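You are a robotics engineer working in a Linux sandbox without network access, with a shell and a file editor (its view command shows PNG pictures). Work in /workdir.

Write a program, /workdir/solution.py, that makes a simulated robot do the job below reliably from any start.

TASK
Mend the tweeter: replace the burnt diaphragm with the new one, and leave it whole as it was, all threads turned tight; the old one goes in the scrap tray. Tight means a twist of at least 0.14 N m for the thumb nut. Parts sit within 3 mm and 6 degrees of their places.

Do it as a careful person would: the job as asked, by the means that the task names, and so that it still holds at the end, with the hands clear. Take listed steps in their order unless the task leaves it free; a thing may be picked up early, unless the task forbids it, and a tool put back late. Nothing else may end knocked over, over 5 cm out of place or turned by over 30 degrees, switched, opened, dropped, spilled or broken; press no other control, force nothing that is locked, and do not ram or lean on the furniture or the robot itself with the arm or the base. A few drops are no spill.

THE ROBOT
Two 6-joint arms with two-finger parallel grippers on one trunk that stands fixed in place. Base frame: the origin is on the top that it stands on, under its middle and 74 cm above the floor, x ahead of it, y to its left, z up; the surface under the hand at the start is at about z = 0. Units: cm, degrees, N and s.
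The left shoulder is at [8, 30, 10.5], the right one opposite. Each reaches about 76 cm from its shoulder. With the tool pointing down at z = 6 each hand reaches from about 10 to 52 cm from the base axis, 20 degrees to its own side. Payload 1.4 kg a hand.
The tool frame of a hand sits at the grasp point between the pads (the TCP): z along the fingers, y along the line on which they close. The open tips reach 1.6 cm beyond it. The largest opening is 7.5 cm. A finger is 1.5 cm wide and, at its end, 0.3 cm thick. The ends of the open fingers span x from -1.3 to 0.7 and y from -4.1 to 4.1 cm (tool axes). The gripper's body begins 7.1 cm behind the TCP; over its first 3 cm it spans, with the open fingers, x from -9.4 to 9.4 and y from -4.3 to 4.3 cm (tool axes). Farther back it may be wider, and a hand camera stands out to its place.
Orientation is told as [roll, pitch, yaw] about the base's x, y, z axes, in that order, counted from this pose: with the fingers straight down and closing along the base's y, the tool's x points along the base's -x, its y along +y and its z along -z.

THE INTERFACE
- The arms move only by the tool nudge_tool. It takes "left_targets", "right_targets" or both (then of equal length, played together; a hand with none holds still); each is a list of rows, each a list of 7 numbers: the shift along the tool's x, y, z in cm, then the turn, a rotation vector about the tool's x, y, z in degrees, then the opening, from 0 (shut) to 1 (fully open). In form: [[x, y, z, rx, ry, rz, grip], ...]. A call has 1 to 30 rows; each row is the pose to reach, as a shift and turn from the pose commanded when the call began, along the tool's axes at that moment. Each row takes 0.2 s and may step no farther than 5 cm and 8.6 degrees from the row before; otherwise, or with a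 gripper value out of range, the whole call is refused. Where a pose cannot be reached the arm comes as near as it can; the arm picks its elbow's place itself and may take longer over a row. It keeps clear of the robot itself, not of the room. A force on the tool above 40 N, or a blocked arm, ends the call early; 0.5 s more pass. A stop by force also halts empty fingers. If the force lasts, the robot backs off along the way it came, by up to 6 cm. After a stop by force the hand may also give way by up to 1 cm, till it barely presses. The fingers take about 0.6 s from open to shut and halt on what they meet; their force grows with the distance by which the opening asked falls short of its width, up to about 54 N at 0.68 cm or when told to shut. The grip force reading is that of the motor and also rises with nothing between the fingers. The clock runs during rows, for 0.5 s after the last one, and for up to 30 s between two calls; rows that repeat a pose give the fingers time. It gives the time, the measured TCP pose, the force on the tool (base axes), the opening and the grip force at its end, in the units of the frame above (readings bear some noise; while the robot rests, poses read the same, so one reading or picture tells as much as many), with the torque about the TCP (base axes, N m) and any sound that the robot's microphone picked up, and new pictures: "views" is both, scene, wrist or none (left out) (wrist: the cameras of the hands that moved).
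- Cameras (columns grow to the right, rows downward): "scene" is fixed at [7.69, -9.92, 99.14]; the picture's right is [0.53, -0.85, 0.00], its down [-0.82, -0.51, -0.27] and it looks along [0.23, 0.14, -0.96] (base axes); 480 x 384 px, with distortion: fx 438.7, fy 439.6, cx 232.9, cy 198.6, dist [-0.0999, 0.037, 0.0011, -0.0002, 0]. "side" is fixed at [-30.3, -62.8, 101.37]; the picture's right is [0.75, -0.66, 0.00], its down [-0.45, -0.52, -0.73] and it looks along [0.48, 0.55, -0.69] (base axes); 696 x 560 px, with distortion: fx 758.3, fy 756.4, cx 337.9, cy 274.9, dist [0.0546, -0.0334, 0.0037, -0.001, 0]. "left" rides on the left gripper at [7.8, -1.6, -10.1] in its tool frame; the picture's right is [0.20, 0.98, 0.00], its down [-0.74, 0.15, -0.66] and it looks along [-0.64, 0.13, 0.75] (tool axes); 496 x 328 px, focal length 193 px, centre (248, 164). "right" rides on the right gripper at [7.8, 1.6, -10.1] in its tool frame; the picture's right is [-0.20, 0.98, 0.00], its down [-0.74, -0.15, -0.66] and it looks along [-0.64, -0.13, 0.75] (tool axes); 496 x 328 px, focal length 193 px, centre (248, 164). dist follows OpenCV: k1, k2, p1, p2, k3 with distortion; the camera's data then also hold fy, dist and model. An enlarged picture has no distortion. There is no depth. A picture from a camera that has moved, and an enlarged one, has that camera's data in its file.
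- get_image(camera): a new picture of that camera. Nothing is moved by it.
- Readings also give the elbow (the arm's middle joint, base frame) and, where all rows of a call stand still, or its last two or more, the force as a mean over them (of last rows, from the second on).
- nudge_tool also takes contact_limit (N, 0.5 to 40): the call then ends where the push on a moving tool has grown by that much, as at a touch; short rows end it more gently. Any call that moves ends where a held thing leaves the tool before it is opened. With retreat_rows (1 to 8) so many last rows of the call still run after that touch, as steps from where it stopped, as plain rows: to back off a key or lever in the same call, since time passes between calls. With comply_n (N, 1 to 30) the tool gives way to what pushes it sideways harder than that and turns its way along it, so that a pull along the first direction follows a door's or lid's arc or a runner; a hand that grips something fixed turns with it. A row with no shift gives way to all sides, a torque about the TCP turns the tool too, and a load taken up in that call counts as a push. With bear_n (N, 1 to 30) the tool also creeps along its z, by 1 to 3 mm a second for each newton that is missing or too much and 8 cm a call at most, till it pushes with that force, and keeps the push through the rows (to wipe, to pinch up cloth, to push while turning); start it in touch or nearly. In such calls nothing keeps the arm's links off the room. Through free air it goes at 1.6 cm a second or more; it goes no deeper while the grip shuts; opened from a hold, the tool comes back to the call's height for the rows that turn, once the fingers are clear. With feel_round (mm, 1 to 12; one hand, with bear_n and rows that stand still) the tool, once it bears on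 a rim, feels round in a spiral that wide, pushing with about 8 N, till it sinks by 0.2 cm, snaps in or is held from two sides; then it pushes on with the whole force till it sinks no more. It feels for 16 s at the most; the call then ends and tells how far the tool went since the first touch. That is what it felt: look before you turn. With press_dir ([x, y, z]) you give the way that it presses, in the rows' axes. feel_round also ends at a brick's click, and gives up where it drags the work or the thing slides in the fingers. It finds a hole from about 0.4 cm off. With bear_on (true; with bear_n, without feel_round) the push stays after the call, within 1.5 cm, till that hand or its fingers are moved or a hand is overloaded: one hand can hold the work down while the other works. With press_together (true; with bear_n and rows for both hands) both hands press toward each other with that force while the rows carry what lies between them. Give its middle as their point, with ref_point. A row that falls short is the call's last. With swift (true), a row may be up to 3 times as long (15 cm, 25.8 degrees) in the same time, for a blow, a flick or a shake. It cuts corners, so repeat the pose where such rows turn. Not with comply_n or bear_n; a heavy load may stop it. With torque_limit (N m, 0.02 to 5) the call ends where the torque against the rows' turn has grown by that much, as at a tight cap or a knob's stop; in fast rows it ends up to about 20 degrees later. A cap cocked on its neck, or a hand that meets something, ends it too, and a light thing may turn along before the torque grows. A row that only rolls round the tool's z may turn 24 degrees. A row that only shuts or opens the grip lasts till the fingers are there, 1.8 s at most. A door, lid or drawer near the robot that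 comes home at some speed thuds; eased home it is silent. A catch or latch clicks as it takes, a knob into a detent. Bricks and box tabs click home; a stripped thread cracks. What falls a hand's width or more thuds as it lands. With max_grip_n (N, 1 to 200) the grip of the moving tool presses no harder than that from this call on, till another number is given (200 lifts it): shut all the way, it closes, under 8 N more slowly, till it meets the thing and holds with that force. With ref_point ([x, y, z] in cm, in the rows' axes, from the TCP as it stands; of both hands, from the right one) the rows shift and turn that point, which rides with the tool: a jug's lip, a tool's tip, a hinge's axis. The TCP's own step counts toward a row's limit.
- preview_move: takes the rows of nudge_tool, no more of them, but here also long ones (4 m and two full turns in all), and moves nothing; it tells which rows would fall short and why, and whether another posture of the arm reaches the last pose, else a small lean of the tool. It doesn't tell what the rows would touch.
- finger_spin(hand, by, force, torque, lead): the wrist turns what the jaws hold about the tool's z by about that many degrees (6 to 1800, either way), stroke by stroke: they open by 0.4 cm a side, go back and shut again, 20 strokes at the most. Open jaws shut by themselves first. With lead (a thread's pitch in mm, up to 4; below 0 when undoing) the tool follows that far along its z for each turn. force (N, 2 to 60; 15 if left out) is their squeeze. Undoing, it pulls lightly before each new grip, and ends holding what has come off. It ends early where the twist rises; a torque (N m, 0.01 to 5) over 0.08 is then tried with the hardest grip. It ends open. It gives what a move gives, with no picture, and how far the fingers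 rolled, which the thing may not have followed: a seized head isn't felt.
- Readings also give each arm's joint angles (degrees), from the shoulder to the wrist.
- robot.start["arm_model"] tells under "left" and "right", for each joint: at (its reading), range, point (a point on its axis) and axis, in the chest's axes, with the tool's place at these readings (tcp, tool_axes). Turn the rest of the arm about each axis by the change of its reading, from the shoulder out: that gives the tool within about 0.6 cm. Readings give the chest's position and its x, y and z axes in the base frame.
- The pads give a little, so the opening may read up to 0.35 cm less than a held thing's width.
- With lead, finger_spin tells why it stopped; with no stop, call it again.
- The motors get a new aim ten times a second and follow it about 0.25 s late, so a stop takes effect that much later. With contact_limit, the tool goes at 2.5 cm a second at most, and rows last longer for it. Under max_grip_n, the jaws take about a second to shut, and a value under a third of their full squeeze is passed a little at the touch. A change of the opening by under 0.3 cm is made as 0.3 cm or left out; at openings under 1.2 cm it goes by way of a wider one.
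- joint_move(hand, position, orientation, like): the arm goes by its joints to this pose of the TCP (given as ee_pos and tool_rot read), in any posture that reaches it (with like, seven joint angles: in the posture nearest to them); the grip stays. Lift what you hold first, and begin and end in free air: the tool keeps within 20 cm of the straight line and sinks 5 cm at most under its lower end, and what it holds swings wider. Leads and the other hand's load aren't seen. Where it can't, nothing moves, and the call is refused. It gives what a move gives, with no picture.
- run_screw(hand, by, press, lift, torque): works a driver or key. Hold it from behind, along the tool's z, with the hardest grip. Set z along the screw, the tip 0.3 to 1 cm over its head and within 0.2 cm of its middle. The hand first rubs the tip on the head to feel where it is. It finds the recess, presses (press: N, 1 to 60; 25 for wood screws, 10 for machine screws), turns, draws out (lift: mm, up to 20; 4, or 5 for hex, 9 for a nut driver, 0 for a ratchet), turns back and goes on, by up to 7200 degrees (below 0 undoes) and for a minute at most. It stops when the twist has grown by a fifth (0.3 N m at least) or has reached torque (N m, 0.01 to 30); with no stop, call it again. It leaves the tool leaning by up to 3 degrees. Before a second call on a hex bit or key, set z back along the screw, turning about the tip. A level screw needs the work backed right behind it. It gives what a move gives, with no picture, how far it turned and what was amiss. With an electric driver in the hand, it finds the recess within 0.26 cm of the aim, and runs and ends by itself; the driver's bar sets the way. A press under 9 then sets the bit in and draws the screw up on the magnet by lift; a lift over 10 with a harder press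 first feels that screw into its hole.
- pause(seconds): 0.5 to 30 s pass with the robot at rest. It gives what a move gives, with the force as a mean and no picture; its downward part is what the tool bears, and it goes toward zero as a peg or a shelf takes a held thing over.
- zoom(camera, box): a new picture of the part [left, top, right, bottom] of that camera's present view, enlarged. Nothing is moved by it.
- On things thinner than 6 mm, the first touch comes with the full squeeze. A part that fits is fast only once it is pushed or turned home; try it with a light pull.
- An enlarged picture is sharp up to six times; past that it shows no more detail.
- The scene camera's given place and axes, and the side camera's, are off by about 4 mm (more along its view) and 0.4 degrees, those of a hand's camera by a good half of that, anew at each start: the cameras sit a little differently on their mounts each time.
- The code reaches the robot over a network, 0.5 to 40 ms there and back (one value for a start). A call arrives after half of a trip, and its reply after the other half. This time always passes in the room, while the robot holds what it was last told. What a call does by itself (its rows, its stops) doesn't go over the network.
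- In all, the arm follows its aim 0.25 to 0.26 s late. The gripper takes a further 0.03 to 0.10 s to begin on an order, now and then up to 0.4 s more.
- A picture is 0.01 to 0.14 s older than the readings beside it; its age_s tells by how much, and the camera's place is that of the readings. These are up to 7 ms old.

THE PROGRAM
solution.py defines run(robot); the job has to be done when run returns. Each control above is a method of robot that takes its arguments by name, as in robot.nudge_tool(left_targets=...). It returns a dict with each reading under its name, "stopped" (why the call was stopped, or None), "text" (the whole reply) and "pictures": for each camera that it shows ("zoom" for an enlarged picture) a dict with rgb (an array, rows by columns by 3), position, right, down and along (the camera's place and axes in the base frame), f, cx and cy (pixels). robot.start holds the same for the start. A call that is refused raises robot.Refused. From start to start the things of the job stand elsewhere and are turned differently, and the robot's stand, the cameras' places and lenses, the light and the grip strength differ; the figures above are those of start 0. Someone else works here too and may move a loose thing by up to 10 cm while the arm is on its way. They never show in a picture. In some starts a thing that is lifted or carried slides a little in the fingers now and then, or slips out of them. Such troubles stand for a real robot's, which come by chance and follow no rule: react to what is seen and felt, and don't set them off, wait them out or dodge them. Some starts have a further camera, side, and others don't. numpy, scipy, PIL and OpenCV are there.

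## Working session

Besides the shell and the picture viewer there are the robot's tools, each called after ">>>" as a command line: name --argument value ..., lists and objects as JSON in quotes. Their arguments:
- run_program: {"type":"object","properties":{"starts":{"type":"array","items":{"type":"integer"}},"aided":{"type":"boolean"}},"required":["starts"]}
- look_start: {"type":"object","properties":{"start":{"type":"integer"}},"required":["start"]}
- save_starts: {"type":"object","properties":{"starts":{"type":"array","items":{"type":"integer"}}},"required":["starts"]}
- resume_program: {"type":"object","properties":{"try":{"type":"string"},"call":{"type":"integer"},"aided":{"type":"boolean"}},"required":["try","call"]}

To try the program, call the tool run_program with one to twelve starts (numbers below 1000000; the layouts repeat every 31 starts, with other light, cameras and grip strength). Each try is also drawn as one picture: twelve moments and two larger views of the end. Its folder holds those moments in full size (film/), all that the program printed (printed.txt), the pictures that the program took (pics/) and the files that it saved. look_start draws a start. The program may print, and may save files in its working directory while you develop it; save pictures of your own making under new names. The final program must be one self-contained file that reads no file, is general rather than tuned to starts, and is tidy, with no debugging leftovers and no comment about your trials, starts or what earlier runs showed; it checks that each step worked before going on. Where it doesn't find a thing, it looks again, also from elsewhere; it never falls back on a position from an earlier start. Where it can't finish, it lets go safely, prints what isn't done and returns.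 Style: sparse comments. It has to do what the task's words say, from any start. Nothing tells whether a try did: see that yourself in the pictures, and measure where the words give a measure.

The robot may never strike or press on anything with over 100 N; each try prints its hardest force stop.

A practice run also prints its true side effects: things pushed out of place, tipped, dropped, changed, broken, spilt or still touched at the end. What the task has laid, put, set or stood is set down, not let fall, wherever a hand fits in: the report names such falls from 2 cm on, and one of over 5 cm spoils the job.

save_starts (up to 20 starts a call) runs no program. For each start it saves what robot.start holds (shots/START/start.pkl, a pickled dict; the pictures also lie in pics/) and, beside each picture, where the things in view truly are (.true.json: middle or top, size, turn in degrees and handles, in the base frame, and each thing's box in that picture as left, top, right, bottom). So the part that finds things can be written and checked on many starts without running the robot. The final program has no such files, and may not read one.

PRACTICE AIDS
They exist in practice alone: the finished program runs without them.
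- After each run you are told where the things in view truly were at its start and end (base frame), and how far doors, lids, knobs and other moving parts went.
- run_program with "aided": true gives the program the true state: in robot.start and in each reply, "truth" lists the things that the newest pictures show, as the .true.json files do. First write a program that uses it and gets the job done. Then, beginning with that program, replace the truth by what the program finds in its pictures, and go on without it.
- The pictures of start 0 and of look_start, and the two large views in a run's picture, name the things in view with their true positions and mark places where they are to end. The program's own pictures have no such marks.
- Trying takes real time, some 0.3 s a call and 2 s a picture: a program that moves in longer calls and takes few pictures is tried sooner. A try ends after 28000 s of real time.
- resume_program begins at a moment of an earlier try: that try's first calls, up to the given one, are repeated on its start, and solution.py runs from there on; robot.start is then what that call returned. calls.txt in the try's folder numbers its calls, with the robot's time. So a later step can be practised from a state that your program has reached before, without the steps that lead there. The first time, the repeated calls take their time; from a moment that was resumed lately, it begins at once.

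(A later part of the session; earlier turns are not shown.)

```bash
cd /workdir && sed -n 1,75p src/b_vis.py
```

```text
# ---------------------------------------------------------------- shapes
# A shape is a list of upright cylinders: x, y, radius, bottom, top, material.

BLUE, BRASS, RED, PLATE, IRON, STEEL, COPPER, SOOT = range(8)
BOARD_Z, PLATE_Z, BOSS_Z, STUD_Z = 1.1, 6.7, 8.9, 10.0
STUDS = np.array([[4.6 * np.cos(a), 4.6 * np.sin(a), 0] for a in np.radians([0, 120, 240])])


def drum(radius, bottom, top, material, bevel=0.0, at=(0, 0, 0)):
    x, y, z = at
    rows = [[x, y, radius, z + bottom + bevel, z + top - bevel, material]]
    if bevel:
        rows.append([x, y, radius - bevel, z + bottom, z + top, material])
    return rows


def lifted(shape, at):
    x, y, z = at
    return (np.array(shape) + [x, y, 0, z, z, 0]).tolist()


def shape_points(shape, n=16):
    a = np.linspace(0, 2 * np.pi, n, endpoint=False)
    return np.array([(x + r * np.cos(k), y + r * np.sin(k), z)
                     for x, y, r, bottom, top, *_ in shape for z in (bottom, top) for k in a])


NUT = drum(0.98, 0.45, 1.4, BRASS, 0.05) + drum(0.65, 0, 0.5, BRASS) + drum(0.3, -0.0005, 1.4005, SOOT)
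COVER = (drum(3.825, -0.1, 2.25, BLUE, 0.1) + drum(1.5, 2.2, 3.6, BLUE, 0.1) + drum(3.15, -0.101, 0, SOOT)
         + [row for stud in STUDS for row in drum(0.925, -0.05, 2.2, BLUE, 0.05, stud)])
MAGNET = drum(5.565, PLATE_Z - 0.02, PLATE_Z, PLATE) + drum(5.62, 5.9, 6.6, IRON) + drum(5.88, 3.95, 6.0, IRON, 0.1)
POSTS = [row for stud in STUDS for row in drum(0.22, PLATE_Z, STUD_Z, STEEL, 0, stud)]
SEAT = drum(2.35, PLATE_Z, PLATE_Z + 0.003, SOOT)
DIAPHRAGM = drum(2.87, 0, 0.89, RED) + drum(2.27, -0.6, 0.1, COPPER) + drum(1.0, 0.5, 1.3, RED)
TRAY = np.array([12.5, 10.5])
TRAY_FLOOR, TRAY_RIM = 0.4, 2.6
TRAY_BOX = np.array([(x * TRAY[0], y * TRAY[1], z) for x in (-0.5, 0.5) for y in (-0.5, 0.5) for z in (0, TRAY_RIM)])
TRAY_WALLS = [[x, y, 0.45, 0, TRAY_RIM, BRASS] for x in np.linspace(-5.9, 5.9, 13) for y in np.linspace(-4.9, 4.9, 11)
              if abs(x) > 5.8 or abs(y) > 4.8]
FINGER_EDGES = [((0.57, 0.67, -0.6), (0.57, 0.33, 1.3), 14), ((0.55, 0.25, 1.6), (0.46, 0.02, 1.6), 4),
                ((0.46, 0, 1.5), (-0.51, 0, 1.5), 8), ((-0.51, 0, 1.5), (-2.03, 0, -0.2), 8)]
FINGER_SLICES = [(1.6, -0.5, 0.57, 0.3), (-0.7, -2.5, 0.6, 0.7), (-5.6, -7.0, 1.3, 2.8)]
PALM = [(x, y, z) for x in (-9.6, -2) for y in (-5.2, 5.2) for z in (-5.6, -9)]
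TIP = 1.6


# ---------------------------------------------------------------- vision

CELL = 0.25
GRID = np.dstack(np.mgrid[6:62:CELL, -54:54:CELL])
GREY = np.array([1.13, 1.01, 0.86])


def balance(rgb):
    """Gains that take out a camera's colour cast, most of this picture being grey under warm light."""
    rgb = rgb + 3.0
    return GREY / np.median(rgb / rgb.mean(2, keepdims=True), (0, 1))


def tint(image, material):
    """How much each colour looks like that material's."""
    def excess(a, b):
        return (image[..., a] - image[..., b]) / (image[..., a] + image[..., b] + 20)

    if material == RED:
        return excess(0, 1) - excess(1, 2)
    return excess(2, 0) if material == BLUE else excess(1, 2)


def around(point, radius, height=1.0):
    a = np.linspace(0, 2 * np.pi, 8, endpoint=False)
    return np.asarray(point) + [(radius * np.cos(k), radius * np.sin(k), z) for k in a for z in (-height, height)]
```

```bash
cd /workdir && cat > cpl.py <<'EOF'
exec(open('off.py').read())
def log(*a): pass
def cp(fn):
    job=Unpick(open(fn,'rb')).load()[0]
    return job
EOF
cat > t.py <<'EOF'
exec(open('cpl.py').read())
for n in (328,371,405):
    job=cp(f'runs/049_start339/cp_s_{n}.pkl')
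    print(n,job.tweeter[:3,3],job.far_edge,[(p.mounted,np.round(p.pose[:2,3]-job.tweeter[:2,3],1).tolist()) for p in job.parts])
job=cp('runs/049_start339/cp_s_371.pkl')
nut=job.nuts[0]; nut.mounted=False
nut.pose=upright([*(job.tweeter[:2,3]+[7.6,-.3]),BOARD_Z])
t=time.time(); print(job.plan(nut),time.time()-t)
t=time.time(); print(next(job.pushes(nut),None),time.time()-t)
for arm in job.arms:
  b=arm.bearing(nut.pose[:3,3]); print(arm.side,b,length(nut.pose[:2,3]-arm.chain.foot))
  room=job.room(nut.spread,skip=nut,level=nut.pose[2,3]+nut.tips-.05)
  for lean in (0,10,20,30):
    print(lean,' '.join('%4.1f/%-3.0f'%(min(room(raised(nut.grasp(nut.pose,b+r,lean),h)) for h in (0,1.5,3)),arm.slack(nut.grasp(nut.pose,b+r,lean))) for r in range(-105,106,15)))
EOF
python3 t.py
```

```text
328 [36.72 -7.62  0.  ] 50.0 [(False, [4.4, -21.4]), (True, [0.0, 0.0]), (False, [-8.3, -10.2]), (False, [9.2, -6.4]), (False, [-8.2, 7.4]), (False, [-9.3, -23.8])]
371 [36.72 -7.62  0.  ] 50.0 [(False, [4.4, -21.4]), (True, [0.0, 0.0]), (True, [0.0, 0.0]), (False, [9.2, -6.4]), (False, [-8.2, 7.4]), (False, [-9.3, -23.8])]
405 [36.72 -7.62  0.  ] 50.0 [(False, [4.4, -21.4]), (True, [0.0, 0.0]), (True, [0.0, 0.0]), (True, [4.6, 0.0]), (False, [-8.2, 7.4]), (False, [-9.3, -23.8])]
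None 1.638202428817749
None 2.2047739028930664
left -44.70694810523629 53.9192364336003
0 -2.1/-99 -1.9/-99 -1.6/-99 -1.1/-99 -1.0/-99 -1.1/-99 -1.0/-99 -0.6/-99 -0.0/-99  0.6/-99  0.6/-99  0.4/-99 -0.3/-99 -0.7/-99 -1.1/-99
10 -1.5/-99 -1.6/-99 -1.3/-99 -1.0/-99 -1.0/-99 -1.2/-99 -1.2/-99 -1.1/-99 -0.5/-99 -0.4/-99 -0.3/-99 -0.5/-99 -0.7/-99 -1.2/-99 -1.2/-99
20 -1.5/-99 -1.2/-99 -1.2/-99 -0.9/-99 -1.0/-2  -1.4/3   -1.5/5   -1.5/6   -1.0/5   -0.6/3   -0.5/-1  -0.7/-99 -1.2/-99 -1.5/-99 -1.5/-99
30 -3.4/-99 -2.0/-99 -0.8/-99 -0.8/4   -1.0/12  -1.5/16  -1.8/18  -2.0/19  -1.6/18  -1.2/16  -1.4/12  -1.3/5   -1.7/-99 -2.0/-99 -1.8/-99
right 29.93729005266382 44.221552857248994
0 -1.1/19  -1.0/17  -0.6/15  -0.0/13   0.6/10   0.6/8    0.4/7   -0.3/7   -0.7/7   -1.1/9   -1.1/11  -1.0/14  -1.2/16  -1.7/18  -2.1/16 
10 -1.2/14  -1.2/17  -1.1/18  -0.6/18  -0.4/18  -0.3/18  -0.5/18  -0.7/18  -1.2/19  -1.2/19  -1.2/19  -1.0/19  -1.1/19  -1.5/18  -1.6/12 
20 -1.4/8   -1.5/15  -1.5/20  -1.0/22  -0.6/24  -0.5/26  -0.7/27  -1.2/27  -1.5/27  -1.5/26  -1.3/25  -0.9/23  -0.9/21  -1.2/16  -1.2/7  
30 -1.4/-1  -1.8/12  -2.0/22  -1.6/26  -1.2/30  -1.4/32  -1.3/34  -1.7/35  -2.0/34  -1.8/33  -1.3/30  -0.9/27  -0.8/23  -0.8/13  -2.0/0  
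```

```bash
cd /workdir && for d in runs/049_start*; do python3 - $d <<'EOF'
import sys,glob,re
exec(open('cpl.py').read())
d=sys.argv[1]
out=[]
for f in sorted(glob.glob(d+'/cp_s_*.pkl'),key=lambda f:int(re.findall(r'(\d+)\.pkl',f)[0])):
    j=cp(f); n=re.findall(r'(\d+)\.pkl',f)[0]
    if j.scrapped and not all(k.mounted for k in j.nuts): out.append(n+':'+''.join('M' if p.mounted else '-' for p in j.parts[1:]))
print(d,np.round(j.tweeter[:2,3],1),j.main.side,round(j.far_edge-j.tweeter[0,3],1),' '.join(out))
EOF
done
```

```text
runs/049_start172 [30.6  2.3] left 13.7 228:----- 266:M---- 303:MM--- 343:MMM-- 391:MMM-- 426:MMMM- 466:MMMM-
runs/049_start326 [30.7 -7.8] right 13.3 238:----- 275:M---- 310:MM--- 345:MMM-- 381:MMM-- 422:MMMM- 459:MMMM-
runs/049_start333 [36.7  7. ] left 13.1 240:----- 277:M---- 316:MM--- 358:MMM-- 411:MMM-- 451:MMMM- 488:MMMM-
runs/049_start335 [35.8  7.2] left 13.9 229:----- 266:M---- 308:MM--- 352:MMM-- 396:MMM-- 434:MMMM- 473:MMMM-
runs/049_start336 [30.4  3.1] left 14.1 348:----- 390:M---- 431:MM--- 466:MMM-- 513:MMM-- 549:MMMM- 586:MMMM-
runs/049_start337 [31.7 -7.6] right 13.5 218:----- 253:M---- 291:MM--- 332:MMM-- 368:MMM-- 402:MMMM- 441:MMMM-
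runs/049_start338 [30.9 -2.6] right 13.1 234:----- 268:M---- 311:MM--- 350:MMM-- 388:MMM-- 428:MMMM- 464:MMMM-
runs/049_start339 [36.7 -7.6] right 13.3 288:----- 328:M---- 371:MM--- 405:MMM-- 453:MMM-- 495:MMMM- 534:MMMM-
runs/049_start340 [35.8  7.4] left 13.2 245:----- 258:----- 262:----- 296:M---- 331:MM--- 368:MMM-- 417:MMM-- 456:MMMM- 495:MMMM-
```

```bash
cd /workdir && cat > cov.py <<'EOF'
"""coverage map: python3 cov.py run cp part step [tilt]"""
exec(open('cpl.py').read())
import multiprocessing as mp
d,n,which,step=sys.argv[1],sys.argv[2],sys.argv[3],float(sys.argv[4])
job=cp(f'runs/{d.replace("_","_start")}/cp_s_{n}.pkl')
part={'nut':next((k for k in job.nuts if not k.mounted),None),'new':job.new,'cover':job.cover}[which]
c=job.tweeter[:2,3]
def feasible(part,leans):
    for arm in job.nearest(part.pose[:3,3]):
        for lean in leans:
            if job.merits(arm,part,part.pose,arm.bearing(part.pose[:3,3])+ROLLS,lean).max()>-np.inf: return True
    return False
def cell(xy):
    part.pose=part.standing(upright([*(c+xy),0],heading_of(part.pose)),BOARD_Z)
    drums=job.obstacles(part)
    if distance(apply(part.pose,part.points)*[1,1,0],drums)<.3 or job.in_tray(part,0): return ' '
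    if feasible(part,LEANS): return '.'
    if feasible(part,(5,0)): return '0'
    if feasible(part,(-5,-10,-20)): return '-'
    if feasible(part,(42,50)): return '+'
    return 'p' if next(job.pushes(part),None) else 'X'
r=part.radius
xs=np.arange(13.5-r,-14.5+r,-step); ys=np.arange(22,-17,-step)
with mp.Pool(2) as P: out=P.map(cell,[np.array([x,y]) for x in xs for y in ys],4)
for k,x in enumerate(xs): print('%5.1f'%x,' '.join(out[k*len(ys):(k+1)*len(ys)]))
EOF
export OMP_NUM_THREADS=1; time python3 cov.py 049_339 534 nut 1.25; time python3 cov.py 049_333 488 nut 1.25
```

```text
 12.5 . . . . . . . . . . . . . . . . . . . . . . . . . . . . . . . .
 11.3 . . . . . . . . . . . . . . . . . . . . . . . . . . . . . . . .
 10.0 . . . . . . . . . . . . . . . . . . . . . . . . . . . . .      
  8.8 . . . . . . . . . . . . . . . . . 0 0 . . . . . . . . . .      
  7.5 . . . . . . . . . . . . . . . 0 0 0 0 0 0 . . . . . . . .      
  6.3 . . . . . . . . . . . . . . 0             0 . . . . . . .      
  5.0 . . . . . . . . . . . . . .                 . . . . . . .      
  3.8 . . . . . . . . . . . . .                     . . . . . .      
  2.5 . . . . . . . . . . . . .                     . . . . . .      
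  1.3 . . . . . . . . . . . .                         . . . . .      
  0.0 . . . . . . . . . . . .                         . . . . .      
 -1.2 . . . . . . . . . . . .                         . . . . .      
 -2.5 . . . . . . . . . . . . .                     . . . . . . . . .
 -3.7 . . . . . . . . . . . . .                     . . . . . . . . .
 -5.0 . . . . . . . . . . . . . .                 . . . . . . . . . .
 -6.2 . . . . . . . . . . . . . . .             . . . . . . . . . . .
 -7.5 . . . . . . . . . . . . . . . . . . . . . . . . . . . . . . . .
 -8.7 . . . . . . . . . . . . . . . . . . . . . . . . . . . . . . . .
-10.0 . . . . . . . . . . . . . . . . . . . . . . . . . . . . . . . .
-11.2 . . . . . . . . . . . . . . . . . . . . . . . . . . . . . . . .
-12.5 . . . . . . . . . . . . . . . . . . . . . . . . . . . . . . . .
 12.5 . . . . . . . . . . . . . . . . . . . . . . . . . . . . . . . .
 11.3 . . . . . . . . . . . . . . . . . . . . . . . . . . . . . .    
 10.0 . . . . . . . . . . . . . . . . . . . . . . . . . . . . .      
  8.8 . . . . . . . . . . . . . . . . . 0 0 0 . . . . . . . . .      
  7.5 . . . . . . . . . . . . . . . 0 0 0 X 0 0 . . . . . . . .      
  6.3 . . . . . . . . . . . . . . 0             0 . . . . . . .      
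  5.0 . . . . . . . . . . . . . .                 . . . . . . .      
  3.8 . . . . . . . . . . . . .                     . . . . . .      
  2.5 . . . . . . . . . . . . .                     . . . . . .      
  1.3 . . . . . . . . . . . .                         . . . . .      
  0.0 . . . . . . . . . . . .                         . . . . .      
 -1.2 . . . . . . . . . . . .                         . . . . .      
 -2.5 . . . . . . . . . . . . .                     . . . . . . . . .
 -3.7 . . . . . . . . . . . . .                     . . . . . . . . .
 -5.0 . . . . . . . . . . . . . .                 . . . . . . . . . .
 -6.2 . . . . . . . . . . . . . . .             . . . . . . . . . . .
 -7.5 . . . . . . . . . . . . . . . . . . . . . . . . . . . . . . . .
 -8.7 . . . . . . . . . . . . . . . . . . . . . . . . . . . . . . . .
-10.0 . . . . . . . . . . . . . . . . . . . . . . . . . . . . . . . .
-11.2 . . . . . . . . . . . . . . . . . . . . . . . . . . . . . . . .
-12.5 . . . . . . . . . . . . . . . . . . . . . . . . . . . . . . . .
real	1m5.295s
user	2m8.719s
sys	0m0.069s

real	1m3.517s
user	2m5.393s
sys	0m0.086s
```

```bash
cd /workdir && export OMP_NUM_THREADS=1; sed -i 's/ys=np.arange(22,-17,-step)/ys=np.arange(*eval(sys.argv[5]),-step)/; s/^for k,x in enumerate(xs): print(.*/for k,x in enumerate(xs): print("%5.1f"%x,"".join(out[k*len(ys):(k+1)*len(ys)]))/' cov.py; time python3 cov.py 049_339 288 new 1.5 29,-29; time python3 cov.py 049_333 240 new 1.5 29,-29;  python3 cov.py 049_339 328 cover 1.5 27,-27;  python3 cov.py 049_333 277 cover 1.5 27,-27
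```

```text
 10.6 .....................      .           
  9.1 .....................      .           
  7.6 .................          .           
  6.1 ...............           ..           
  4.6 ...............          ...           
  3.1 ..............           ...           
  1.6 ..............            ..           
  0.1 ..............                         
 -1.4 ..............                         
 -2.9 ..............                         
 -4.4 ..............                .........
 -5.9 .............                  ...   ..
 -7.4 ............                   ..     .
 -8.9 ............      .            ..     .
-10.4 .............    ....           .     .
 10.6 ............................           
  9.1 .............  .............           
  7.6 ............    .      .....           
  6.1 ...........             ....           
  4.6 ..........               ...           
  3.1 ..........               ...           
  1.6 .........                 ..           
  0.1 ..........                ..           
 -1.4 ..........                ..           
 -2.9 ..........                ...          
 -4.4 .........                 .............
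 -5.9 .........                  ............
 -7.4 ........                   ............
 -8.9 ........          .  .     ............
-10.4 ........          ....     ............
  8.0 .............                       
  6.5 ............                        
  5.0 ............                        
  3.5 ...........                         
  2.0 ...........                         
  0.5 ............                        
 -1.0 ............                        
 -2.5 ............             .          
 -4.0 ..........               ..         
 -5.5 ..........              ...         
 -7.0 ..........             ........     
 -8.5 ..........            .........     
  8.0 ........                .           
  6.5 ........                            
  5.0 .......                             
  3.5 .......                             
  2.0 .......                             
  0.5 ........                            
 -1.0 ........                 .          
 -2.5 .........                .          
 -4.0 ..........                 .        
 -5.5 .............              .        
 -7.0 ..............             .........
 -8.5 ...............            .........
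real	0m19.944s
user	0m39.001s
sys	0m0.082s

real	0m21.294s
user	0m41.677s
sys	0m0.057s
```

```bash
cd /workdir && cat ed.py sh.sh; grep -h -A1 "R find thumb" runs/0{22,23,26,37,48,49}_*/log.txt | grep -v "^--" | head -8 | cut -c1-150; python3 - <<'EOF'
import glob,re,numpy as np
out=[]
for f in glob.glob('/workdir/runs/0[2-4]*/log.txt'):
    L=[l for l in open(f) if ' R ' in l]
    for i,l in enumerate(L):
        if 'R find thumb' in l and i+3<len(L) and 'R exam' in L[i+1]:
            nxt=[m for m in L[i+2:i+8] if 'R exam thumb' in m or 'R plan' in m]
            if len(nxt)>=2 and 'R plan thumb' in nxt[0] and 'R exam' in nxt[1]:
                s=re.search(r'nut \d (\S+) \[([^\]]*)\]',nxt[1]); v=np.array(s.group(2).split(),float)
                if float(s.group(1))>.55: out.append(v[:3])
out=np.array(out); print(len(out)); print(np.percentile(np.linalg.norm(out[:,:2],axis=1),[25,50,75,90]),np.percentile(out[:,2],[10,25,50,75,90]))
EOF
```

```text
def sub(fn, a, b, n=1):
    fn='/workdir/src/'+fn+'.py'
    s=open(fn).read(); assert s.count(a)>=1, (fn,a[:60]); assert n==0 or s.count(a)==n,(fn,a[:60],s.count(a)); open(fn,'w').write(s.replace(a,b))
def cut(fn, a, b, new):
    fn='/workdir/src/'+fn+'.py'
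    s=open(fn).read(); i=s.index(a); j=s.index(b,i) if b else len(s); open(fn,'w').write(s[:i]+new+s[j:])
#!/bin/bash
# compact log of a resumed run: sh.sh 029_153 [pattern-from]
grep -v "patches\|pause\|checkpoint" runs/${1/_/_start}/log.txt | sed 's/[a-z]*_mean force.*//; s/nudge_ //; s/[0-9]*>\[[^]]*\]//; s/, .press_dir[^}]*//; s/ Tz [-0-9.]*//; s/ q [-0-9.]* [-0-9.]*//; s/  */ /g' | sed -n "/${2:-R plan}/,\$p" | cut -c1-${3:-170}
[193 384s] R find thumb nut 1 0.99 [40.56  9.27  1.96] 1.33 s043_find
[194 384s] R exam thumb nut 1 0.94 [-0.02  0.01  0.03  0.08  0.22 -0.06] s044_ex
[465 749s] R find thumb nut 2 0.36 [40.91  0.63  1.92] 58.19 s134_find
[465 749s] travel left 11 [36.52  4.93 16.75] 16.75
[467 752s] R find thumb nut 2 0.00 [37.24  1.88  8.54] 0.00 s135_find
[467 752s] travel left 16 [23.27  1.3  10.31] 16.52
[469 756s] R find thumb nut 2 1.00 [24.61  1.22  2.08] 1.61 s136_find
[470 756s] R exam thumb nut 2 0.93 [-0.02 -0.    0.04 -0.53  0.25  0.02] s137_ex
69
[0.0781025  0.13038405 0.23537205 0.38314448] [-0.296 -0.16  -0.05   0.01   0.074]
```

```bash
cd /workdir && sed -n 76,372p src/b_vis.py
```

```text
def sample(image, uv, mode=cv2.INTER_LINEAR):
    uv = uv.astype(np.float32)
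    return cv2.remap(image, uv[..., 0], uv[..., 1], mode, borderMode=cv2.BORDER_REPLICATE)


def likeliest(results):
    return max(results, key=lambda result: result[1])


def cast(shape, origin, rays):
    """Depth and material (-1 for none) of what each ray meets first."""
    ox, oy = origin[0] - shape[:, 0], origin[1] - shape[:, 1]
    a = (rays[:, :2] ** 2).sum(1, keepdims=True) + 1e-12
    b = rays[:, :1] * ox + rays[:, 1:2] * oy
    disc = b * b - a * (ox * ox + oy * oy - shape[:, 2] ** 2)
    root = np.sqrt(np.maximum(disc, 0))
    dz = np.where(np.abs(rays[:, 2:]) < 1e-9, 1e-9, rays[:, 2:])
    low, high = (shape[:, 3] - origin[2]) / dz, (shape[:, 4] - origin[2]) / dz
    enter = np.maximum((-b - root) / a, np.minimum(low, high))
    leave = np.minimum((-b + root) / a, np.maximum(low, high))
    depth = np.where((disc > 0) & (enter < leave) & (enter > 0), enter, np.inf)
    first, depth = depth.argmin(1), depth.min(1)
    return depth, np.where(np.isfinite(depth), shape[first, 5], -1).astype(int)


class View:
    """One picture. Poses of shapes are given in the camera's frame."""

    def __init__(self, picture, gains=1):
        self.rgb = picture['rgb']
        self.size = np.array(self.rgb.shape[1::-1])
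        self.f = np.array([picture['f'], picture.get('fy', picture['f'])])
        self.centre = np.array([picture['cx'], picture['cy']]) - 0.5
        self.dist = picture.get('dist')
        axes = np.array([picture['right'], picture['down'], picture['along']], float).T
        u, _, vt = np.linalg.svd(axes)
        self.pose = pose(picture['position'], u @ vt)
        self.image = cv2.GaussianBlur(np.float32(self.rgb * gains), (0, 0), 0.9)
        self.hidden = np.zeros(self.rgb.shape[:2], np.uint8)
        self.gains = gains  #DEV

    def pixels(self, points):
        xy = points[..., :2] / np.maximum(points[..., 2:], 0.5)
        if self.dist is not None:
            k1, k2, p1, p2, k3 = self.dist
            x, y = xy[..., 0], xy[..., 1]
            r2 = np.minimum(x * x + y * y, 2.0)
            gain = 1 + r2 * (k1 + r2 * (k2 + r2 * k3))
            xy = np.stack([x * gain + 2 * p1 * x * y + p2 * (r2 + 2 * x * x),
                           y * gain + 2 * p2 * x * y + p1 * (r2 + 2 * y * y)], -1)
        return xy * self.f + self.centre

    def rays(self, uv):
        return np.c_[(uv - self.centre) / self.f, np.ones(len(uv))]

    def shows(self, uv, border=3):
        inside = ((uv >= border) & (uv < self.size - 1 - border)).all(-1)
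        col, row = np.moveaxis(np.clip(uv, 0, self.size - 1).astype(int), -1, 0)
        return inside & (self.hidden[row, col] == 0)

    def silhouette(self, points):
        hull = cv2.convexHull(np.int32(np.clip(self.pixels(points), -20000, 20000)))
        return cv2.fillConvexPoly(np.zeros_like(self.hidden), hull, 1)

    def hide(self, points, grow=0.0):
        self.hidden |= self.silhouette((points[:, None] + grow * np.r_[np.eye(3), -np.eye(3)]).reshape(-1, 3))

    def hide_shape(self, shape, T, grow=0.2):
        """Mark a shape that stands at T in the base's frame as hiding what lies behind it."""
        for row in shape:
            self.hide(apply(inv(self.pose) @ T, shape_points([row], 24)), grow)

    def outline(self, shape, T, spacing=5):
        """Points of the shape where the material changes as seen from here."""
        eye = inv(T)[:3, 3]
        points, tangents, materials = [], [], []
        for x, y, r, bottom, top, material in shape:
            far = length(eye - [x, y, top])
            density = self.f[0] / far / spacing
            a = np.linspace(0, 2 * np.pi, int(np.clip(2 * np.pi * r * density, 8, 200)), endpoint=False)
            for z in (bottom, top):
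                points.append(np.c_[x + r * np.cos(a), y + r * np.sin(a), 0 * a + z])
                tangents.append(np.c_[-np.sin(a), np.cos(a), 0 * a])
            aside = np.hypot(eye[0] - x, eye[1] - y)
            n = int((top - bottom) * density * aside / far) if aside > 1.05 * r else 0
            for sign in (-1, 1) if n else ():
                a = np.arctan2(eye[1] - y, eye[0] - x) + sign * np.arccos(r / aside)
                z = bottom + (np.arange(n) + 0.5) / n * (top - bottom)
                points.append(np.c_[0 * z + x + r * np.cos(a), 0 * z + y + r * np.sin(a), z])
                tangents.append(np.tile([0, 0, 1.0], (n, 1)))
            materials += [int(material)] * (sum(map(len, points)) - len(materials))
        P, along, own = np.vstack(points), np.vstack(tangents), np.array(materials)
        X = apply(T, P)
        keep = self.shows(self.pixels(X)) & (X[:, 2] > 1)
        P, along, own, X = P[keep], along[keep], own[keep], X[keep]
        uv = self.pixels(X)
        along = self.pixels(apply(T, P + 0.001 * along)) - uv
        N = along[:, ::-1] * [1, -1] / (np.linalg.norm(along, axis=1, keepdims=True) + 1e-12)
        (da, ma), (db, mb), (_, ma2), (_, mb2) = [
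            cast(shape, eye, self.rays(uv + d * N) @ T[:3, :3]) for d in (0.1, -0.1, 2.5, -2.5)]
        flip = (ma == own) & (mb != own)
        N[flip] *= -1
        inner, outer = np.where(flip, ma, mb), np.where(flip, mb, ma)
        near, behind = np.where(flip, da, db), np.where(flip, db, da)
        keep = ((inner == own) & (outer != own) & (ma == ma2) & (mb == mb2)
                & (np.abs(near - X[:, 2]) < 0.8) & (behind > X[:, 2] - 0.05))
        return P[keep], uv[keep], N[keep], own[keep], outer[keep]

    def edges(self, uv, N, own, outer, reach):
        """Offset along each normal to the likeliest edge, and whether there is one."""
        steps = np.arange(-reach - 3, reach + 4.0)
        line = uv[:, None] + steps[:, None] * N[:, None]
        across = (N[:, ::-1] * [1, -1])[:, None]
        profile = sum(sample(self.image, line + k * across) for k in (-1.5, 0, 1.5)) / 3
        a, b = (profile[:, :-6] + profile[:, 1:-5]) / 2, (profile[:, 5:-1] + profile[:, 6:]) / 2
        ratio = np.log((a + 20) / (b + 20))
        score = 0.15 * np.linalg.norm(ratio, axis=2) + 0.6 * ratio.std(2)
        for material in (RED, BRASS, BLUE):
            drop = tint(a, material) - tint(b, material)
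            if material == RED:
                drop = np.where((own == RED)[:, None], np.maximum(2 * drop, -0.12 * ratio.mean(2)), drop)
            score = np.where(((outer == material) & (own != SOOT))[:, None], -drop, score)
            score = np.where((own == material)[:, None], drop, score)
        score = (np.minimum(score, 0.25) + 0.05 * score) * self.shows(line[:, 3:-3], 2)
        rows = np.arange(len(uv))
        best = (score * (1 - 0.3 * (steps[3:-3] / reach) ** 2)).argmax(1)
        change = a[rows, best] - b[rows, best]
        slope = np.maximum(((profile[:, :-1] - profile[:, 1:]) * change[:, None]).sum(2), 0)
        window = best[:, None] + np.arange(6)
        weight = slope[rows[:, None], window] ** 2 + 1e-9
        return (weight * (steps[window] + 0.5)).sum(1) / weight.sum(1), score[rows, best] > 0.05

    def fit(self, shape, T, spread, reaches, pivot=(0, 0, 0), prior=None):
        """Pose at which the shape's outline lies on the picture's edges, and the share that does.

        spread: how far it may be from the prior, along and about the shape's axes.
        """
        shape = np.array(shape) - [pivot[0], pivot[1], 0, pivot[2], pivot[2], 0]
        prior = (T if prior is None else prior) @ pose(pivot)
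        T = T @ pose(pivot)
        stiffness = 3 / np.asarray(spread, float) ** 2
        share = 0.0
        for reach in reaches:
            P, uv, N, own, outer = self.outline(shape, T)
            if len(P) < 12:
                return T @ inv(pose(pivot)), 0.0
            offset, found = self.edges(uv, N, own, outer, reach)
            coloured = (own <= RED) | ((outer >= 0) & (outer <= RED))
            trust = found * np.where(coloured, 1, 0.2 if reach > 5 else 0.6)
            goal = uv + offset[:, None] * N
            for k in range(4):
                X = apply(T, P)
                miss = ((goal - self.pixels(X)) * N).sum(1)
                g = (np.c_[N, -(N * X[:, :2]).sum(1) / X[:, 2]] * self.f[0] / X[:, 2:]) @ T[:3, :3]
                J = np.c_[g, np.radians(np.cross(P, g))]
                weight = trust / (max(0.7, reach / 3 * 0.8 ** k) ** 2 + miss ** 2)
                back = between(np.eye(4), inv(T) @ prior)
                step = np.linalg.solve(J.T @ (weight[:, None] * J) + np.diag(stiffness),
                                       J.T @ (weight * miss) + stiffness * back)
                T = T @ pose(step[:3], turn(step[3:]))
            share = (found & (np.abs(miss) < 0.6 * reach)).mean()
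            self.last=dict(uv=self.pixels(apply(T,P)),good=found & (np.abs(miss) < .6*reach),miss=miss,found=found,own=own,P=P)  #DEV
        return T @ inv(pose(pivot)), share

    def colour_map(self, material):
        level, gain = {BLUE: (-0.025, 12), BRASS: (0.3, 10), RED: (0.06, 15)}[material]
        values = tint(self.image, material)
        if material == RED:
            level = min(level, np.percentile(cv2.blur(values, (7, 7)) - self.hidden, 98.5) - 0.04)
        return np.clip((values - level) * gain, -1, 1) * (self.hidden == 0)

    def slide(self, shape, T, material, reach, pivot=(0, 0, 0), cell=4):
        """The pose shifted across the view to where the shape covers most of its colour."""
        depth = apply(T, pivot)[2]
        n = int(min(reach * self.f[0] / depth, 300) / cell)
        cols, rows = self.size // cell
        y, x = np.mgrid[-n:rows + n, -n:cols + n]
        rays = self.rays(np.c_[x.ravel(), y.ravel()] * cell + (cell - 1) / 2) @ T[:3, :3]
        stencil = cast(np.array(shape), inv(T)[:3, 3], rays)[1].reshape(x.shape) == material
        colour = cv2.resize(np.float32(self.colour_map(material)), (cols, rows), interpolation=cv2.INTER_AREA)
        score = cv2.matchTemplate(np.float32(stencil), colour, cv2.TM_CCORR)
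        row, col = np.unravel_index(score.argmax(), score.shape)
        return moved(T, np.array([n - col, n - row, 0]) * cell * depth / self.f[0])

    def match(self, shape, guesses, material, reach, spread, pivot, slack=0.5):
        """The best fit, in the base's frame, from poses that are known to within reach at their height."""
        results, eye, camera = [], self.pose[:3, 3], inv(self.pose)
        for guess in guesses:
            middle = apply(guess, pivot)
            T = self.slide(shape, camera @ guess, material, reach, pivot) if reach else camera @ guess
            ray = apply(self.pose @ T, pivot) - eye
            T = camera @ moved(guess, eye + ray * (middle[2] - eye[2]) / min(ray[2], -1) - middle)
            scale = self.f[0] / length(ray)
            reaches = np.geomspace(np.clip(slack * scale, 6, 30), np.clip(0.045 * scale, 3, 6), 7).round().astype(int)
            results.append(self.fit(shape, T, spread, reaches, pivot))
        T, share = likeliest(results)
        self.fit(shape, T, [.001] * 6, reaches[-1:], pivot)  #DEV
        shown = self.shows(self.pixels(apply(T, shape_points(shape)))).mean()
        return self.pose @ T, share * min(1, shown / 0.7)

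    def mirrored(self, T, pivot):
        """The other pose in which a round thing has the same silhouette."""
        middle = apply(T, pivot)
        ray = middle - self.pose[:3, 3]
        mirror = np.eye(3) - 2 * np.outer(ray, ray) / (ray @ ray)
        return pose(middle, mirror @ T[:3, :3] * [-1, 1, 1]) @ inv(pose(pivot))

    def doubt(self, shape, T):
        """How much it speaks against this pose of a brass part that the picture is not dark at its hole."""
        T = inv(self.pose) @ T
        uv = self.pixels(apply(T, shape_points(shape)))
        uv = np.dstack(np.meshgrid(*np.linspace(uv.min(0), uv.max(0), 48).T)).reshape(-1, 2)
        seen = np.where(self.shows(uv), cast(np.array(shape), inv(T)[:3, 3], self.rays(uv) @ T[:3, :3])[1], -1)
        bright = np.log(sample(self.image, uv[None])[0].sum(1) + 30)
        hole, body = bright[seen == SOOT], bright[seen == BRASS]
        if not (len(hole) and len(body)):
            return 0.0
        return np.clip(0.45 + hole.mean() - body.mean(), 0, 0.5) * min(0.8, 24 * len(hole) / len(body))

    def search(self, shape, guesses, material, pivot):
        """Like match, for a thing in any attitude: the best fit is varied for as long as that helps."""
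        best, spread = (None, -1), [1, 1, 1, 12, 12, 12]
        for _ in range(5):
            fits = [self.match(shape, [guess], material, 2.5, spread, pivot) for guess in guesses]
            if material == BRASS:
                twin = self.mirrored(likeliest(fits)[0], pivot)
                fits.append(self.match(shape, [twin], material, 0, spread, pivot, 0.15))
                fits = [(T, share - self.doubt(shape, T)) for T, share in fits]
            T, share = likeliest(fits)
            if share < best[1] + 0.01:
                break
            best = T, share
            if not 0.35 < share < 0.9:
                break
            guesses = [moved(T @ pose(pivot), [0, 0, z, *tilt]) @ inv(pose(pivot))
                       for z in (-1.2, 0, 1.2) for tilt in 22 * np.r_[np.eye(3), -np.eye(3)]]
        self.fit(shape, inv(self.pose) @ best[0], [.001] * 6, [4], pivot)  #DEV
        return best

    def shows_inside(self, shape, T, material):
        """Whether the edges of the shape's other materials are where this pose puts them."""
        _, uv, N, own, outer = self.outline(np.array(shape), inv(self.pose) @ T)
        inner = own != material
        return inner.sum() > 20 and self.edges(uv, N, own, outer, 4)[1][inner].mean() > 0.64

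    def from_above(self, z):
        """The picture laid on the bench's grid at this height, and the cells that it shows."""
        X = apply(inv(self.pose), np.dstack([GRID, np.full(GRID.shape[:2], z)]))
        uv = self.pixels(X)
        return sample(self.image, uv), self.shows(uv) & (X[..., 2] > 2)

    def patches(self, material, z, radii, least):
        """Contrast and place of each ring-shaped patch that stands out in this colour from what is around it."""
        inner, outer, around_it = radii
        image, shown = self.from_above(z)
        shown = np.float32(shown)
        values = np.clip(tint(image, material), {BLUE: -0.3, BRASS: 0.1, RED: -0.03}[material], 0.45) * shown
        steps = np.arange(-int(around_it / CELL) - 5, int(around_it / CELL) + 6) * CELL
        r = np.hypot(*np.meshgrid(steps, steps))
        means, enough = [], True
        for area in np.float32([(r >= inner) & (r <= outer), (r > around_it) & (r < around_it + 1.2)]):
            count = cv2.filter2D(shown, -1, area, borderType=cv2.BORDER_CONSTANT)
            means.append(cv2.filter2D(values, -1, area, borderType=cv2.BORDER_CONSTANT) / np.maximum(count, 1))
            enough = enough & (count > 0.4 * area.sum())
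        score, found = (means[0] - means[1]) * enough, []
        while score.max() > least and len(found) < 10:
            cell = np.unravel_index(score.argmax(), score.shape)
            found.append((score[cell], np.r_[GRID[cell], z]))
            score[np.linalg.norm(GRID - GRID[cell], axis=2) < around_it + 1.2] = 0
        return found

    def fill(self, corners, T, material):
        """The pose, moved on the bench till the box covers most of this colour; how much, and the share that has it."""
        colour, camera = np.maximum(self.colour_map(material), -0.3), inv(self.pose)

        def inside(T):
            return colour[self.silhouette(apply(camera @ T, corners)) > self.hidden]

        for size in (2, 1, 0.5, 0.2):
            steps = size * np.array([(x, y, 0, 0, 0, 8 * yaw) for x, y, yaw in product((0, -1, 1), repeat=3)])
            for _ in range(8):
                gains = [inside(moved(T, step)).sum() - 8 * np.count_nonzero(step) for step in steps]
                if not np.argmax(gains):
                    break
                T = moved(T, steps[np.argmax(gains)])
        whole = cv2.contourArea(cv2.convexHull(np.float32(self.pixels(apply(camera @ T, corners)))))
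        return T, inside(T).sum() / whole, (inside(T) > 0).sum() / max(len(inside(T)), 0.3 * whole)

    def like(self, sample_cells):
        """The cells of the board's level that have the colour of these, and those that are shown."""
        image, shown = self.from_above(BOARD_Z)
        if (shown & sample_cells).sum() < 100:
            return shown & False, shown & False
        colour = np.dstack([tint(image, BLUE), tint(image, RED)])
        alike = np.abs(colour - np.median(colour[shown & sample_cells], 0)) < [0.09, 0.06]
        return shown & alike.all(2), shown
```

```bash
cd /workdir && python3 - <<'EOF'
from ed import *
sub('e_parts',"LEANS, LOW_LEANS = (10, 15, 20, 25, 30, 36), range(-30, 41, 10)","LEANS, LOW_LEANS = (-5, 0, 5, 10, 15, 20, 25, 30, 36), range(-30, 41, 10)")
sub('g_hands',"""        middle, others = apply(T, part.pivot), np.array([row for row in self.obstacles(part) if row[2] > 0.35])
""","""        middle, others = apply(T, part.pivot), self.bulky(part)
""")
sub('g_hands',"""                    sightline = np.linspace(middle, (raised(G, height) @ arm.mount)[:3, 3], 25)[2:]
                    merits[k] -= 2 * np.clip(0.6 - distance(sightline, others), 0, 1)
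""","""                    merits[k] -= 2 * np.clip(0.6 - distance(sightline(raised(G, height) @ arm.mount, middle), others), 0, 1)
""")
sub('g_hands',"""class Hands(Eyes):
    \"\"\"Taking parts up, carrying them and setting them down.\"\"\"

""","""def sightline(eye, point):
    return np.linspace(point, eye[:3, 3], 25)[2:]


class Hands(Eyes):
    \"\"\"Taking parts up, carrying them and setting them down.\"\"\"

    def bulky(self, skip):
        return np.array([row for row in self.obstacles(skip) if row[2] > 0.35])

""")
sub('g_hands',"""                merit = merits.max() - (lean / (40 if toppled(part.pose) else 18)) ** 2
""","""                merit = merits.max() - ((lean / 40) ** 2 if toppled(part.pose) else (lean / 18) ** 2 + 6 * (lean < 10))
""")
sub('g_hands',"""            part.pose = seen
        elif strict:
""","""            part.pose = seen
        elif distance(sightline(arm.eye, apply(before, part.pivot)), self.bulky(part)) < 0.3:
            self.sight(arm)
        elif strict:
""")
sub('g_hands',"""Measure the part's place again; how far off it was.""","""Measure the part's place again, or the hand's where something hides the part; how far off it was.""")
sub('g_hands',"""            for arm, lean, side, aside in product(self.nearest(middle), (10, -5, 25, -15), (90, -90), (0, 0.5, -0.5)):
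""","""            for arm, (lean, side), aside in product(self.nearest(middle), holds, (0, 0.5, -0.5)):
""")
sub('g_hands',"""        ways = {heading: turn([0, 0, heading]) @ [1, 0, 0] for heading in range(0, 360, 15)}
""","""        ways = {heading: turn([0, 0, heading]) @ [1, 0, 0] for heading in range(0, 360, 15)}
        holds = [*product((10, 0, -5, 25, -15), (90, -90)), (33, 0), (33, 30), (33, -30)]
""")
EOF
cat > cov.py <<'EOF'
"""polar coverage map round the tweeter: python3 cov.py run cp [tilt]"""
exec(open('cpl.py').read())
import multiprocessing as mp
d,n=sys.argv[1],sys.argv[2]; tilt=float(sys.argv[3]) if len(sys.argv)>3 else 0
job=cp(f'runs/{d.replace("_","_start")}/cp_s_{n}.pkl')
part=next(k for k in job.nuts if not k.mounted)
for k in job.nuts:
    if k is not part and not k.mounted: k.pose=upright([60,60,0])
c=job.tweeter[:2,3]
def cell(ra):
    r,a=ra; xy=r*np.array([np.cos(np.radians(a)),np.sin(np.radians(a))])
    part.pose=part.standing(pose([*(c+xy),0],turn(turn([0,0,a*7.3+r*100])@[tilt,0,0])),BOARD_Z)
    plan=job.plan(part)
    if plan is None:
        p=next(job.pushes(part),None)
        return 'X' if p is None else 'p' if abs(p[1][:3,1]@p[2])>4 else 'q'
    arm,lean,yaw=plan; G=part.grasp(part.pose,yaw,lean)
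    vis=[distance(sightline(raised(G,h)@arm.mount,apply(part.pose,part.pivot)),job.bulky(part))>.3 for h in (4.5,1.5,0)]
    return '0' if lean<10 and not tilt else '.' if all(vis) else ',' if any(vis) else 'b'
rs=[6.2,6.9,7.2,7.5,8,8.5,9,10,11.5]; As=np.arange(-105,106,15)
with mp.Pool(2) as P: out=P.map(cell,[(r,a) for r in rs for a in As],2)
for k,x in enumerate(rs): print('%5.1f'%x,' '.join(out[k*len(As):(k+1)*len(As)]))
EOF
export OMP_NUM_THREADS=1; time python3 cov.py 049_339 534;python3 cov.py 049_333 488
```

```text
  6.2 X p p p p p p X X X X p p p p
  6.9 . p p 0 0 0 0 p X X 0 . . . 0
  7.2 . . . . 0 0 0 0 X q . . . . .
  7.5 . . . . . 0 0 0 X 0 . . . . .
  8.0 . . . . . 0 0 0 0 0 . . . . .
  8.5 . . . . . . 0 0 0 . . . . . .
  9.0 . . . . . . . 0 . . . . . . .
 10.0 . . . . . . . . . . . . . . .
 11.5 . . . . . . . . . . . . . . .
  6.2 p p p p X X X X X p p p p p X
  6.9 . . . . 0 X X p 0 0 0 0 p . p
  7.2 . . . . . q X 0 0 0 0 . . . .
  7.5 . . . . . 0 X 0 0 0 . . . . .
  8.0 . . . . . 0 0 0 0 0 . . . . .
  8.5 . . . . . . 0 0 0 . . . . . .
  9.0 . . . . . . . 0 . . . . . . .
 10.0 . . . . . . . . . . . . . . .
 11.5 . . . . . . . . . . . . . . .
real	2m39.373s
user	5m13.056s
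sys	0m0.076s
```

```bash
cd /workdir && cat > t.py <<'EOF'
exec(open('cpl.py').read())
job=cp('runs/049_start339/cp_s_534.pkl')
nut=next(k for k in job.nuts if not k.mounted); print(nut.name)
nut.pose=upright([*(job.tweeter[:2,3]+7.5*turn([0,0,15])[:2,0]),BOARD_Z])
arm=job.arms[1]
b=arm.bearing(nut.pose[:3,3]); print(arm.side,b,length(nut.pose[:2,3]-arm.chain.foot))
room=job.room(nut.spread,skip=nut,level=nut.pose[2,3]+nut.tips-.05)
for lean in (-10,-5,-2,0,2,5):
    print(lean,' '.join('%4.1f/%-3.0f'%(min(room(raised(nut.grasp(nut.pose,b+r,lean),h)) for h in (0,1.5,3)),arm.slack(nut.grasp(nut.pose,b+r,lean))) for r in np.arange(-45,16,7.5)))
G=nut.grasp(nut.pose,15,0); P=apply(G,hand_points(3.2)); D=job.obstacles(nut)
for h in (0,1.5,3):
  Q=P+[0,0,h]; d=[distance(p[None],D) for p in Q]; k=np.argmin(d); print(h,d[k],hand_points(3.2)[k],Q[k]-job.tweeter[:3,3])
EOF
python3 t.py
```

```text
thumb nut 3
right 32.63208909378862 45.08173791173465
-10 -0.4/-99 -0.0/-99  0.1/-99 -0.3/-99 -0.5/-99 -0.6/-99 -0.5/-99 -0.1/-99  0.1/-99
-5  0.2/-1   0.5/-5   0.8/-99  0.6/-99  0.4/-99  0.3/-99  0.4/-99  0.3/-99 -0.1/-99
-2 -0.1/5    0.3/3    0.6/1    0.7/-0   0.8/-1   0.7/-2   0.5/-2   0.1/-2  -0.3/-1 
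0 -0.3/7    0.1/6    0.4/5    0.5/4    0.6/3    0.6/3    0.4/3   -0.0/3   -0.3/4  
2 -0.5/9   -0.1/8    0.2/8    0.3/7    0.4/7    0.5/7    0.3/7   -0.1/7   -0.4/7  
5 -0.7/12  -0.3/12  -0.1/11   0.0/11   0.0/11   0.1/11   0.1/11  -0.3/11  -0.5/11 
0 0.5518474144053911 [ 1.5 -0.9 -5.6] [5.98 0.67 8.66]
1.5 0.5518474144053911 [ 1.5 -0.9 -5.6] [ 5.98  0.67 10.16]
3 0.9634210951816742 [ 1.12 -1.6  -4.38] [ 6.52  0.09 10.44]
```

```bash
cd /workdir && python3 - <<'EOF'
from ed import *
sub('e_parts',"LEANS, LOW_LEANS = (-5, 0, 5, 10, 15, 20, 25, 30, 36)","LEANS, LOW_LEANS = (-4, 0, 2, 4, 7, 10, 15, 20, 25, 30, 36)")
EOF
cat > t2.py <<'EOF'
exec(open('cpl.py').read())
import multiprocessing as mp
d,n=sys.argv[1],sys.argv[2]
job=cp(f'runs/{d.replace("_","_start")}/cp_s_{n}.pkl')
part=next(k for k in job.nuts if not k.mounted); c=job.tweeter[:2,3]; self=job
def cell(ra):
    r,a=ra; xy=r*np.array([np.cos(np.radians(a)),np.sin(np.radians(a))])
    part.pose=upright([*(c+xy),BOARD_Z])
    middle, lowest = apply(part.pose, part.pivot), BOARD_Z
    room=self.room(0, skip=part, level=0); out=[]
    for rel in (90,-90,75,-75,60,-60):
        heading=a+rel; way=turn([0,0,heading])@[4,0,0]
        for arm, lean, side, tilt, aside in product(self.nearest(middle), (0,10,20,33), (0,30,-30,60,-60,90,-90,120,-120),(0,15,-15,30,-30), (0, 0.5, -0.5)):
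            R = turn(turn([0,0,heading+side])@[tilt,0,0])@downward(heading + side, lean)
            tip = np.r_[middle[:2], lowest + 0.6] + turn([0, 0, heading]) @ [-part.radius - 1, aside, 0]
            G = pose(tip - TIP * R[:, 2], R)
            poses = [moved(G, way * share) for share in (.3,0,.6,1)]
            if all(room(T) > 0.15 for T in poses) and all(arm.slack(T) > 3 for T in poses[1::2]):
                out.append((arm.side[0],rel,lean,side,tilt,aside,round(min(map(room,poses)),1),room(raised(G,3))>.15))
    out.sort(key=lambda o:-o[6])
    return r,a,len(out),out[:3]
with mp.Pool(2) as P:
    for o in P.map(cell,[(r,a) for r in (6.2,6.9) for a in eval(sys.argv[3])],1): print(*o)
EOF
export OMP_NUM_THREADS=1; time python3 t2.py 049_339 534 0,15,30,45;python3 t2.py 049_333 488 0,-15,-30,-45
```

```text
6.2 0 0 []
6.2 15 2 [('l', -90, 33, 0, -15, 0.5, 0.2, True), ('l', -75, 33, 0, -30, 0.5, 0.2, True)]
6.2 30 8 [('l', -90, 33, 0, -30, 0.5, 0.4, True), ('l', -90, 33, -30, -15, 0.5, 0.4, True), ('l', -75, 20, 0, -30, 0.5, 0.3, True)]
6.2 45 15 [('l', -90, 20, 0, -30, 0.5, 0.5, True), ('l', -90, 33, -30, -30, 0.5, 0.5, True), ('l', -90, 33, 0, -30, 0.5, 0.4, True)]
6.9 0 11 [('r', 60, 33, 30, 15, -0.5, 0.4, True), ('r', 90, 0, -90, 0, -0.5, 0.3, True), ('r', 90, 0, -90, 15, -0.5, 0.3, True)]
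6.9 15 8 [('l', -75, 33, 0, -30, 0.5, np.float64(0.8), True), ('l', -75, 20, 30, -30, 0.5, np.float64(0.5), True), ('l', -90, 33, 0, -15, 0.5, 0.4, True)]
6.9 30 30 [('l', -90, 33, 0, -30, 0.5, 1.1, True), ('l', -75, 33, 0, -30, 0.5, 0.9, True), ('l', -75, 33, -30, -15, 0.5, 0.9, True)]
6.9 45 75 [('l', -90, 33, -30, -30, 0.5, 1.2, True), ('l', -90, 20, 0, -30, 0.5, np.float64(1.1), True), ('l', -90, 33, 0, -30, 0.5, 1.1, True)]
6.2 0 1 [('l', -75, 33, 0, -30, 0.5, 0.2, True)]
6.2 -15 1 [('r', 90, 33, 0, 15, -0.5, 0.2, True)]
6.2 -30 6 [('r', 75, 20, 0, 30, -0.5, 0.3, True), ('r', 90, 0, -60, 30, -0.5, 0.2, True), ('r', 90, 33, 0, 15, -0.5, 0.2, True)]
6.2 -45 12 [('r', 90, 20, 0, 30, -0.5, 0.5, True), ('r', 90, 33, 30, 15, -0.5, 0.4, True), ('r', 90, 10, -30, 30, -0.5, 0.3, True)]
6.9 0 10 [('l', -75, 33, 0, -30, 0.5, np.float64(0.8), True), ('l', -75, 33, 0, -30, 0, 0.4, True), ('l', -60, 33, -30, -15, 0.5, 0.4, True)]
6.9 -15 10 [('r', 90, 0, -90, 15, -0.5, 0.5, True), ('r', -90, 0, 90, 15, 0.5, 0.5, True), ('r', 75, 0, -90, 15, -0.5, 0.4, True)]
6.9 -30 35 [('r', 90, 20, -30, 30, -0.5, 0.8, True), ('r', 75, 0, -60, 30, -0.5, 0.7, True), ('r', 90, 0, -90, 15, -0.5, 0.6, True)]
6.9 -45 70 [('r', 90, 10, -30, 30, -0.5, 1.0, True), ('r', 90, 20, 0, 15, -0.5, 1.0, True), ('r', 90, 0, -60, 30, -0.5, 0.9, True)]
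real	0m50.473s
user	1m35.184s
sys	0m0.063s
```

```bash
cd /workdir && python3 - <<'EOF'
from ed import *
cut('g_hands',"    def pushes(self, part):","    def dislodge(self, part):",'''    def pushes(self, part):
        """Arm, first pose and way of each push of the shut fingers that frees the part, the best first."""
        middle, lowest = apply(part.pose, part.pivot), apply(part.pose, part.points)[:, 2].min()
        drums, room = self.obstacles(part), self.room(0, skip=part, level=0)
        ways = {heading: turn([0, 0, heading]) @ [1, 0, 0] for heading in range(0, 360, 15)}
        headings = sorted(ways, key=lambda heading: -distance((middle + 4 * ways[heading])[None], drums))
        holds = [*product((10, 0, -5, 25, -15), (90, -90)), *product((33, 20), (0, 30, -30))]
        for bank, heading in product((0, 15, -15, 30, -30), headings):
            way = ways[heading] * (part.radius + 4)
            for arm, (lean, side), aside in product(self.nearest(middle), holds, (0, 0.5, -0.5)):
                R = downward(heading + side, lean) @ turn([bank, 0, 0])
                tip = np.r_[middle[:2], lowest + 0.6] + turn([0, 0, heading]) @ [-part.radius - 1, aside, 0]
                G = pose(tip - TIP * R[:, 2], R)
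                poses = [moved(G, way * share) for share in np.linspace(0, 1, 6)]
                if (all(room(T) > 0.15 for T in [*poses, raised(G, 3)])
                        and all(arm.slack(T) > 3 and distance(arm.wrist(T), drums) > 4 for T in poses)):
                    yield arm, G, way

''')
EOF
sed -i 's/rs=\[.*\]; As=/rs=[6.2,6.5,6.9,7.2,7.5,8,9]; As=/; s/np.arange(-105,106,15)/np.arange(-60,61,15)/' cov.py;  export OMP_NUM_THREADS=1; time python3 cov.py 049_339 534;python3 cov.py 049_333 488
```

```text
  6.2 p p p p p p p q p
  6.5 p p p p p p p p p
  6.9 0 0 0 0 p p q 0 .
  7.2 . 0 0 0 0 q 0 . .
  7.5 . . 0 0 0 0 0 . .
  8.0 . . 0 0 0 0 0 . .
  9.0 . . . . 0 . . . .
  6.2 p q p p p p p p p
  6.5 p p p p p p p p p
  6.9 . 0 q p p 0 0 0 0
  7.2 . . q p 0 0 0 0 .
  7.5 . . 0 p 0 0 0 . .
  8.0 . . 0 0 0 0 0 . .
  9.0 . . . . 0 . . . .
real	1m58.306s
user	3m52.380s
sys	0m0.077s
```

>>> save_starts --starts '[432]'

```text
shots/432: start.pkl, pics/000_scene.true.json, pics/000_right.true.json, pics/000_left.true.json, pics/000_side.true.json
```

```bash
cd /workdir && cat exp/guard.py
```

```text
_run=run
def run(robot):
    try: _run(robot)
    except Exception as e:
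        import traceback; log('R CRASH',traceback.format_exc()); print('CRASH',repr(e)[:80])
```

```bash
cd /workdir && python3 - <<'EOF'
exec(open('off.py').read())
s=pickle.load(open('shots/432/start.pkl','rb'))
model={k:{n:np.array(v).tolist() for n,v in m.items()} for k,m in s['arm_model'].items() if k in ('left','right')}
gains={n:balance(p['rgb']).tolist() for n,p in s['pictures'].items()}
open('exp/mid.py','w').write(f'''BLOB=0
def restore(robot,blob):
    r=Counted(robot); _C[0]=336; pics={{}}; gains={gains}
    for n in gains: st=r.get_image(camera=n); pics[n]=st['pictures'][n]
    r.start=dict(robot.start,arm_model={model},pictures=pics)
    job=Job(r); job.rig.gains={{n:np.array(g) for n,g in gains.items()}}
    job.old.mounted=False; job.old.pose=upright([40.5,-29.1,2.1]); job.scrapped=True
    job.new.pose,job.new.mounted=job.new.seat,True
    for n in job.nuts: n.lose(None)
    for a in job.arms: a.fingers(OPEN)
    return job
''')
EOF
cat > exp/n.py <<'EOF'
STEPS=12
EOF
./mk.sh exp/mid.py exp/short.py exp/n.py; wc -c exp/mid.py
```

```text
2137 exp/mid.py
```

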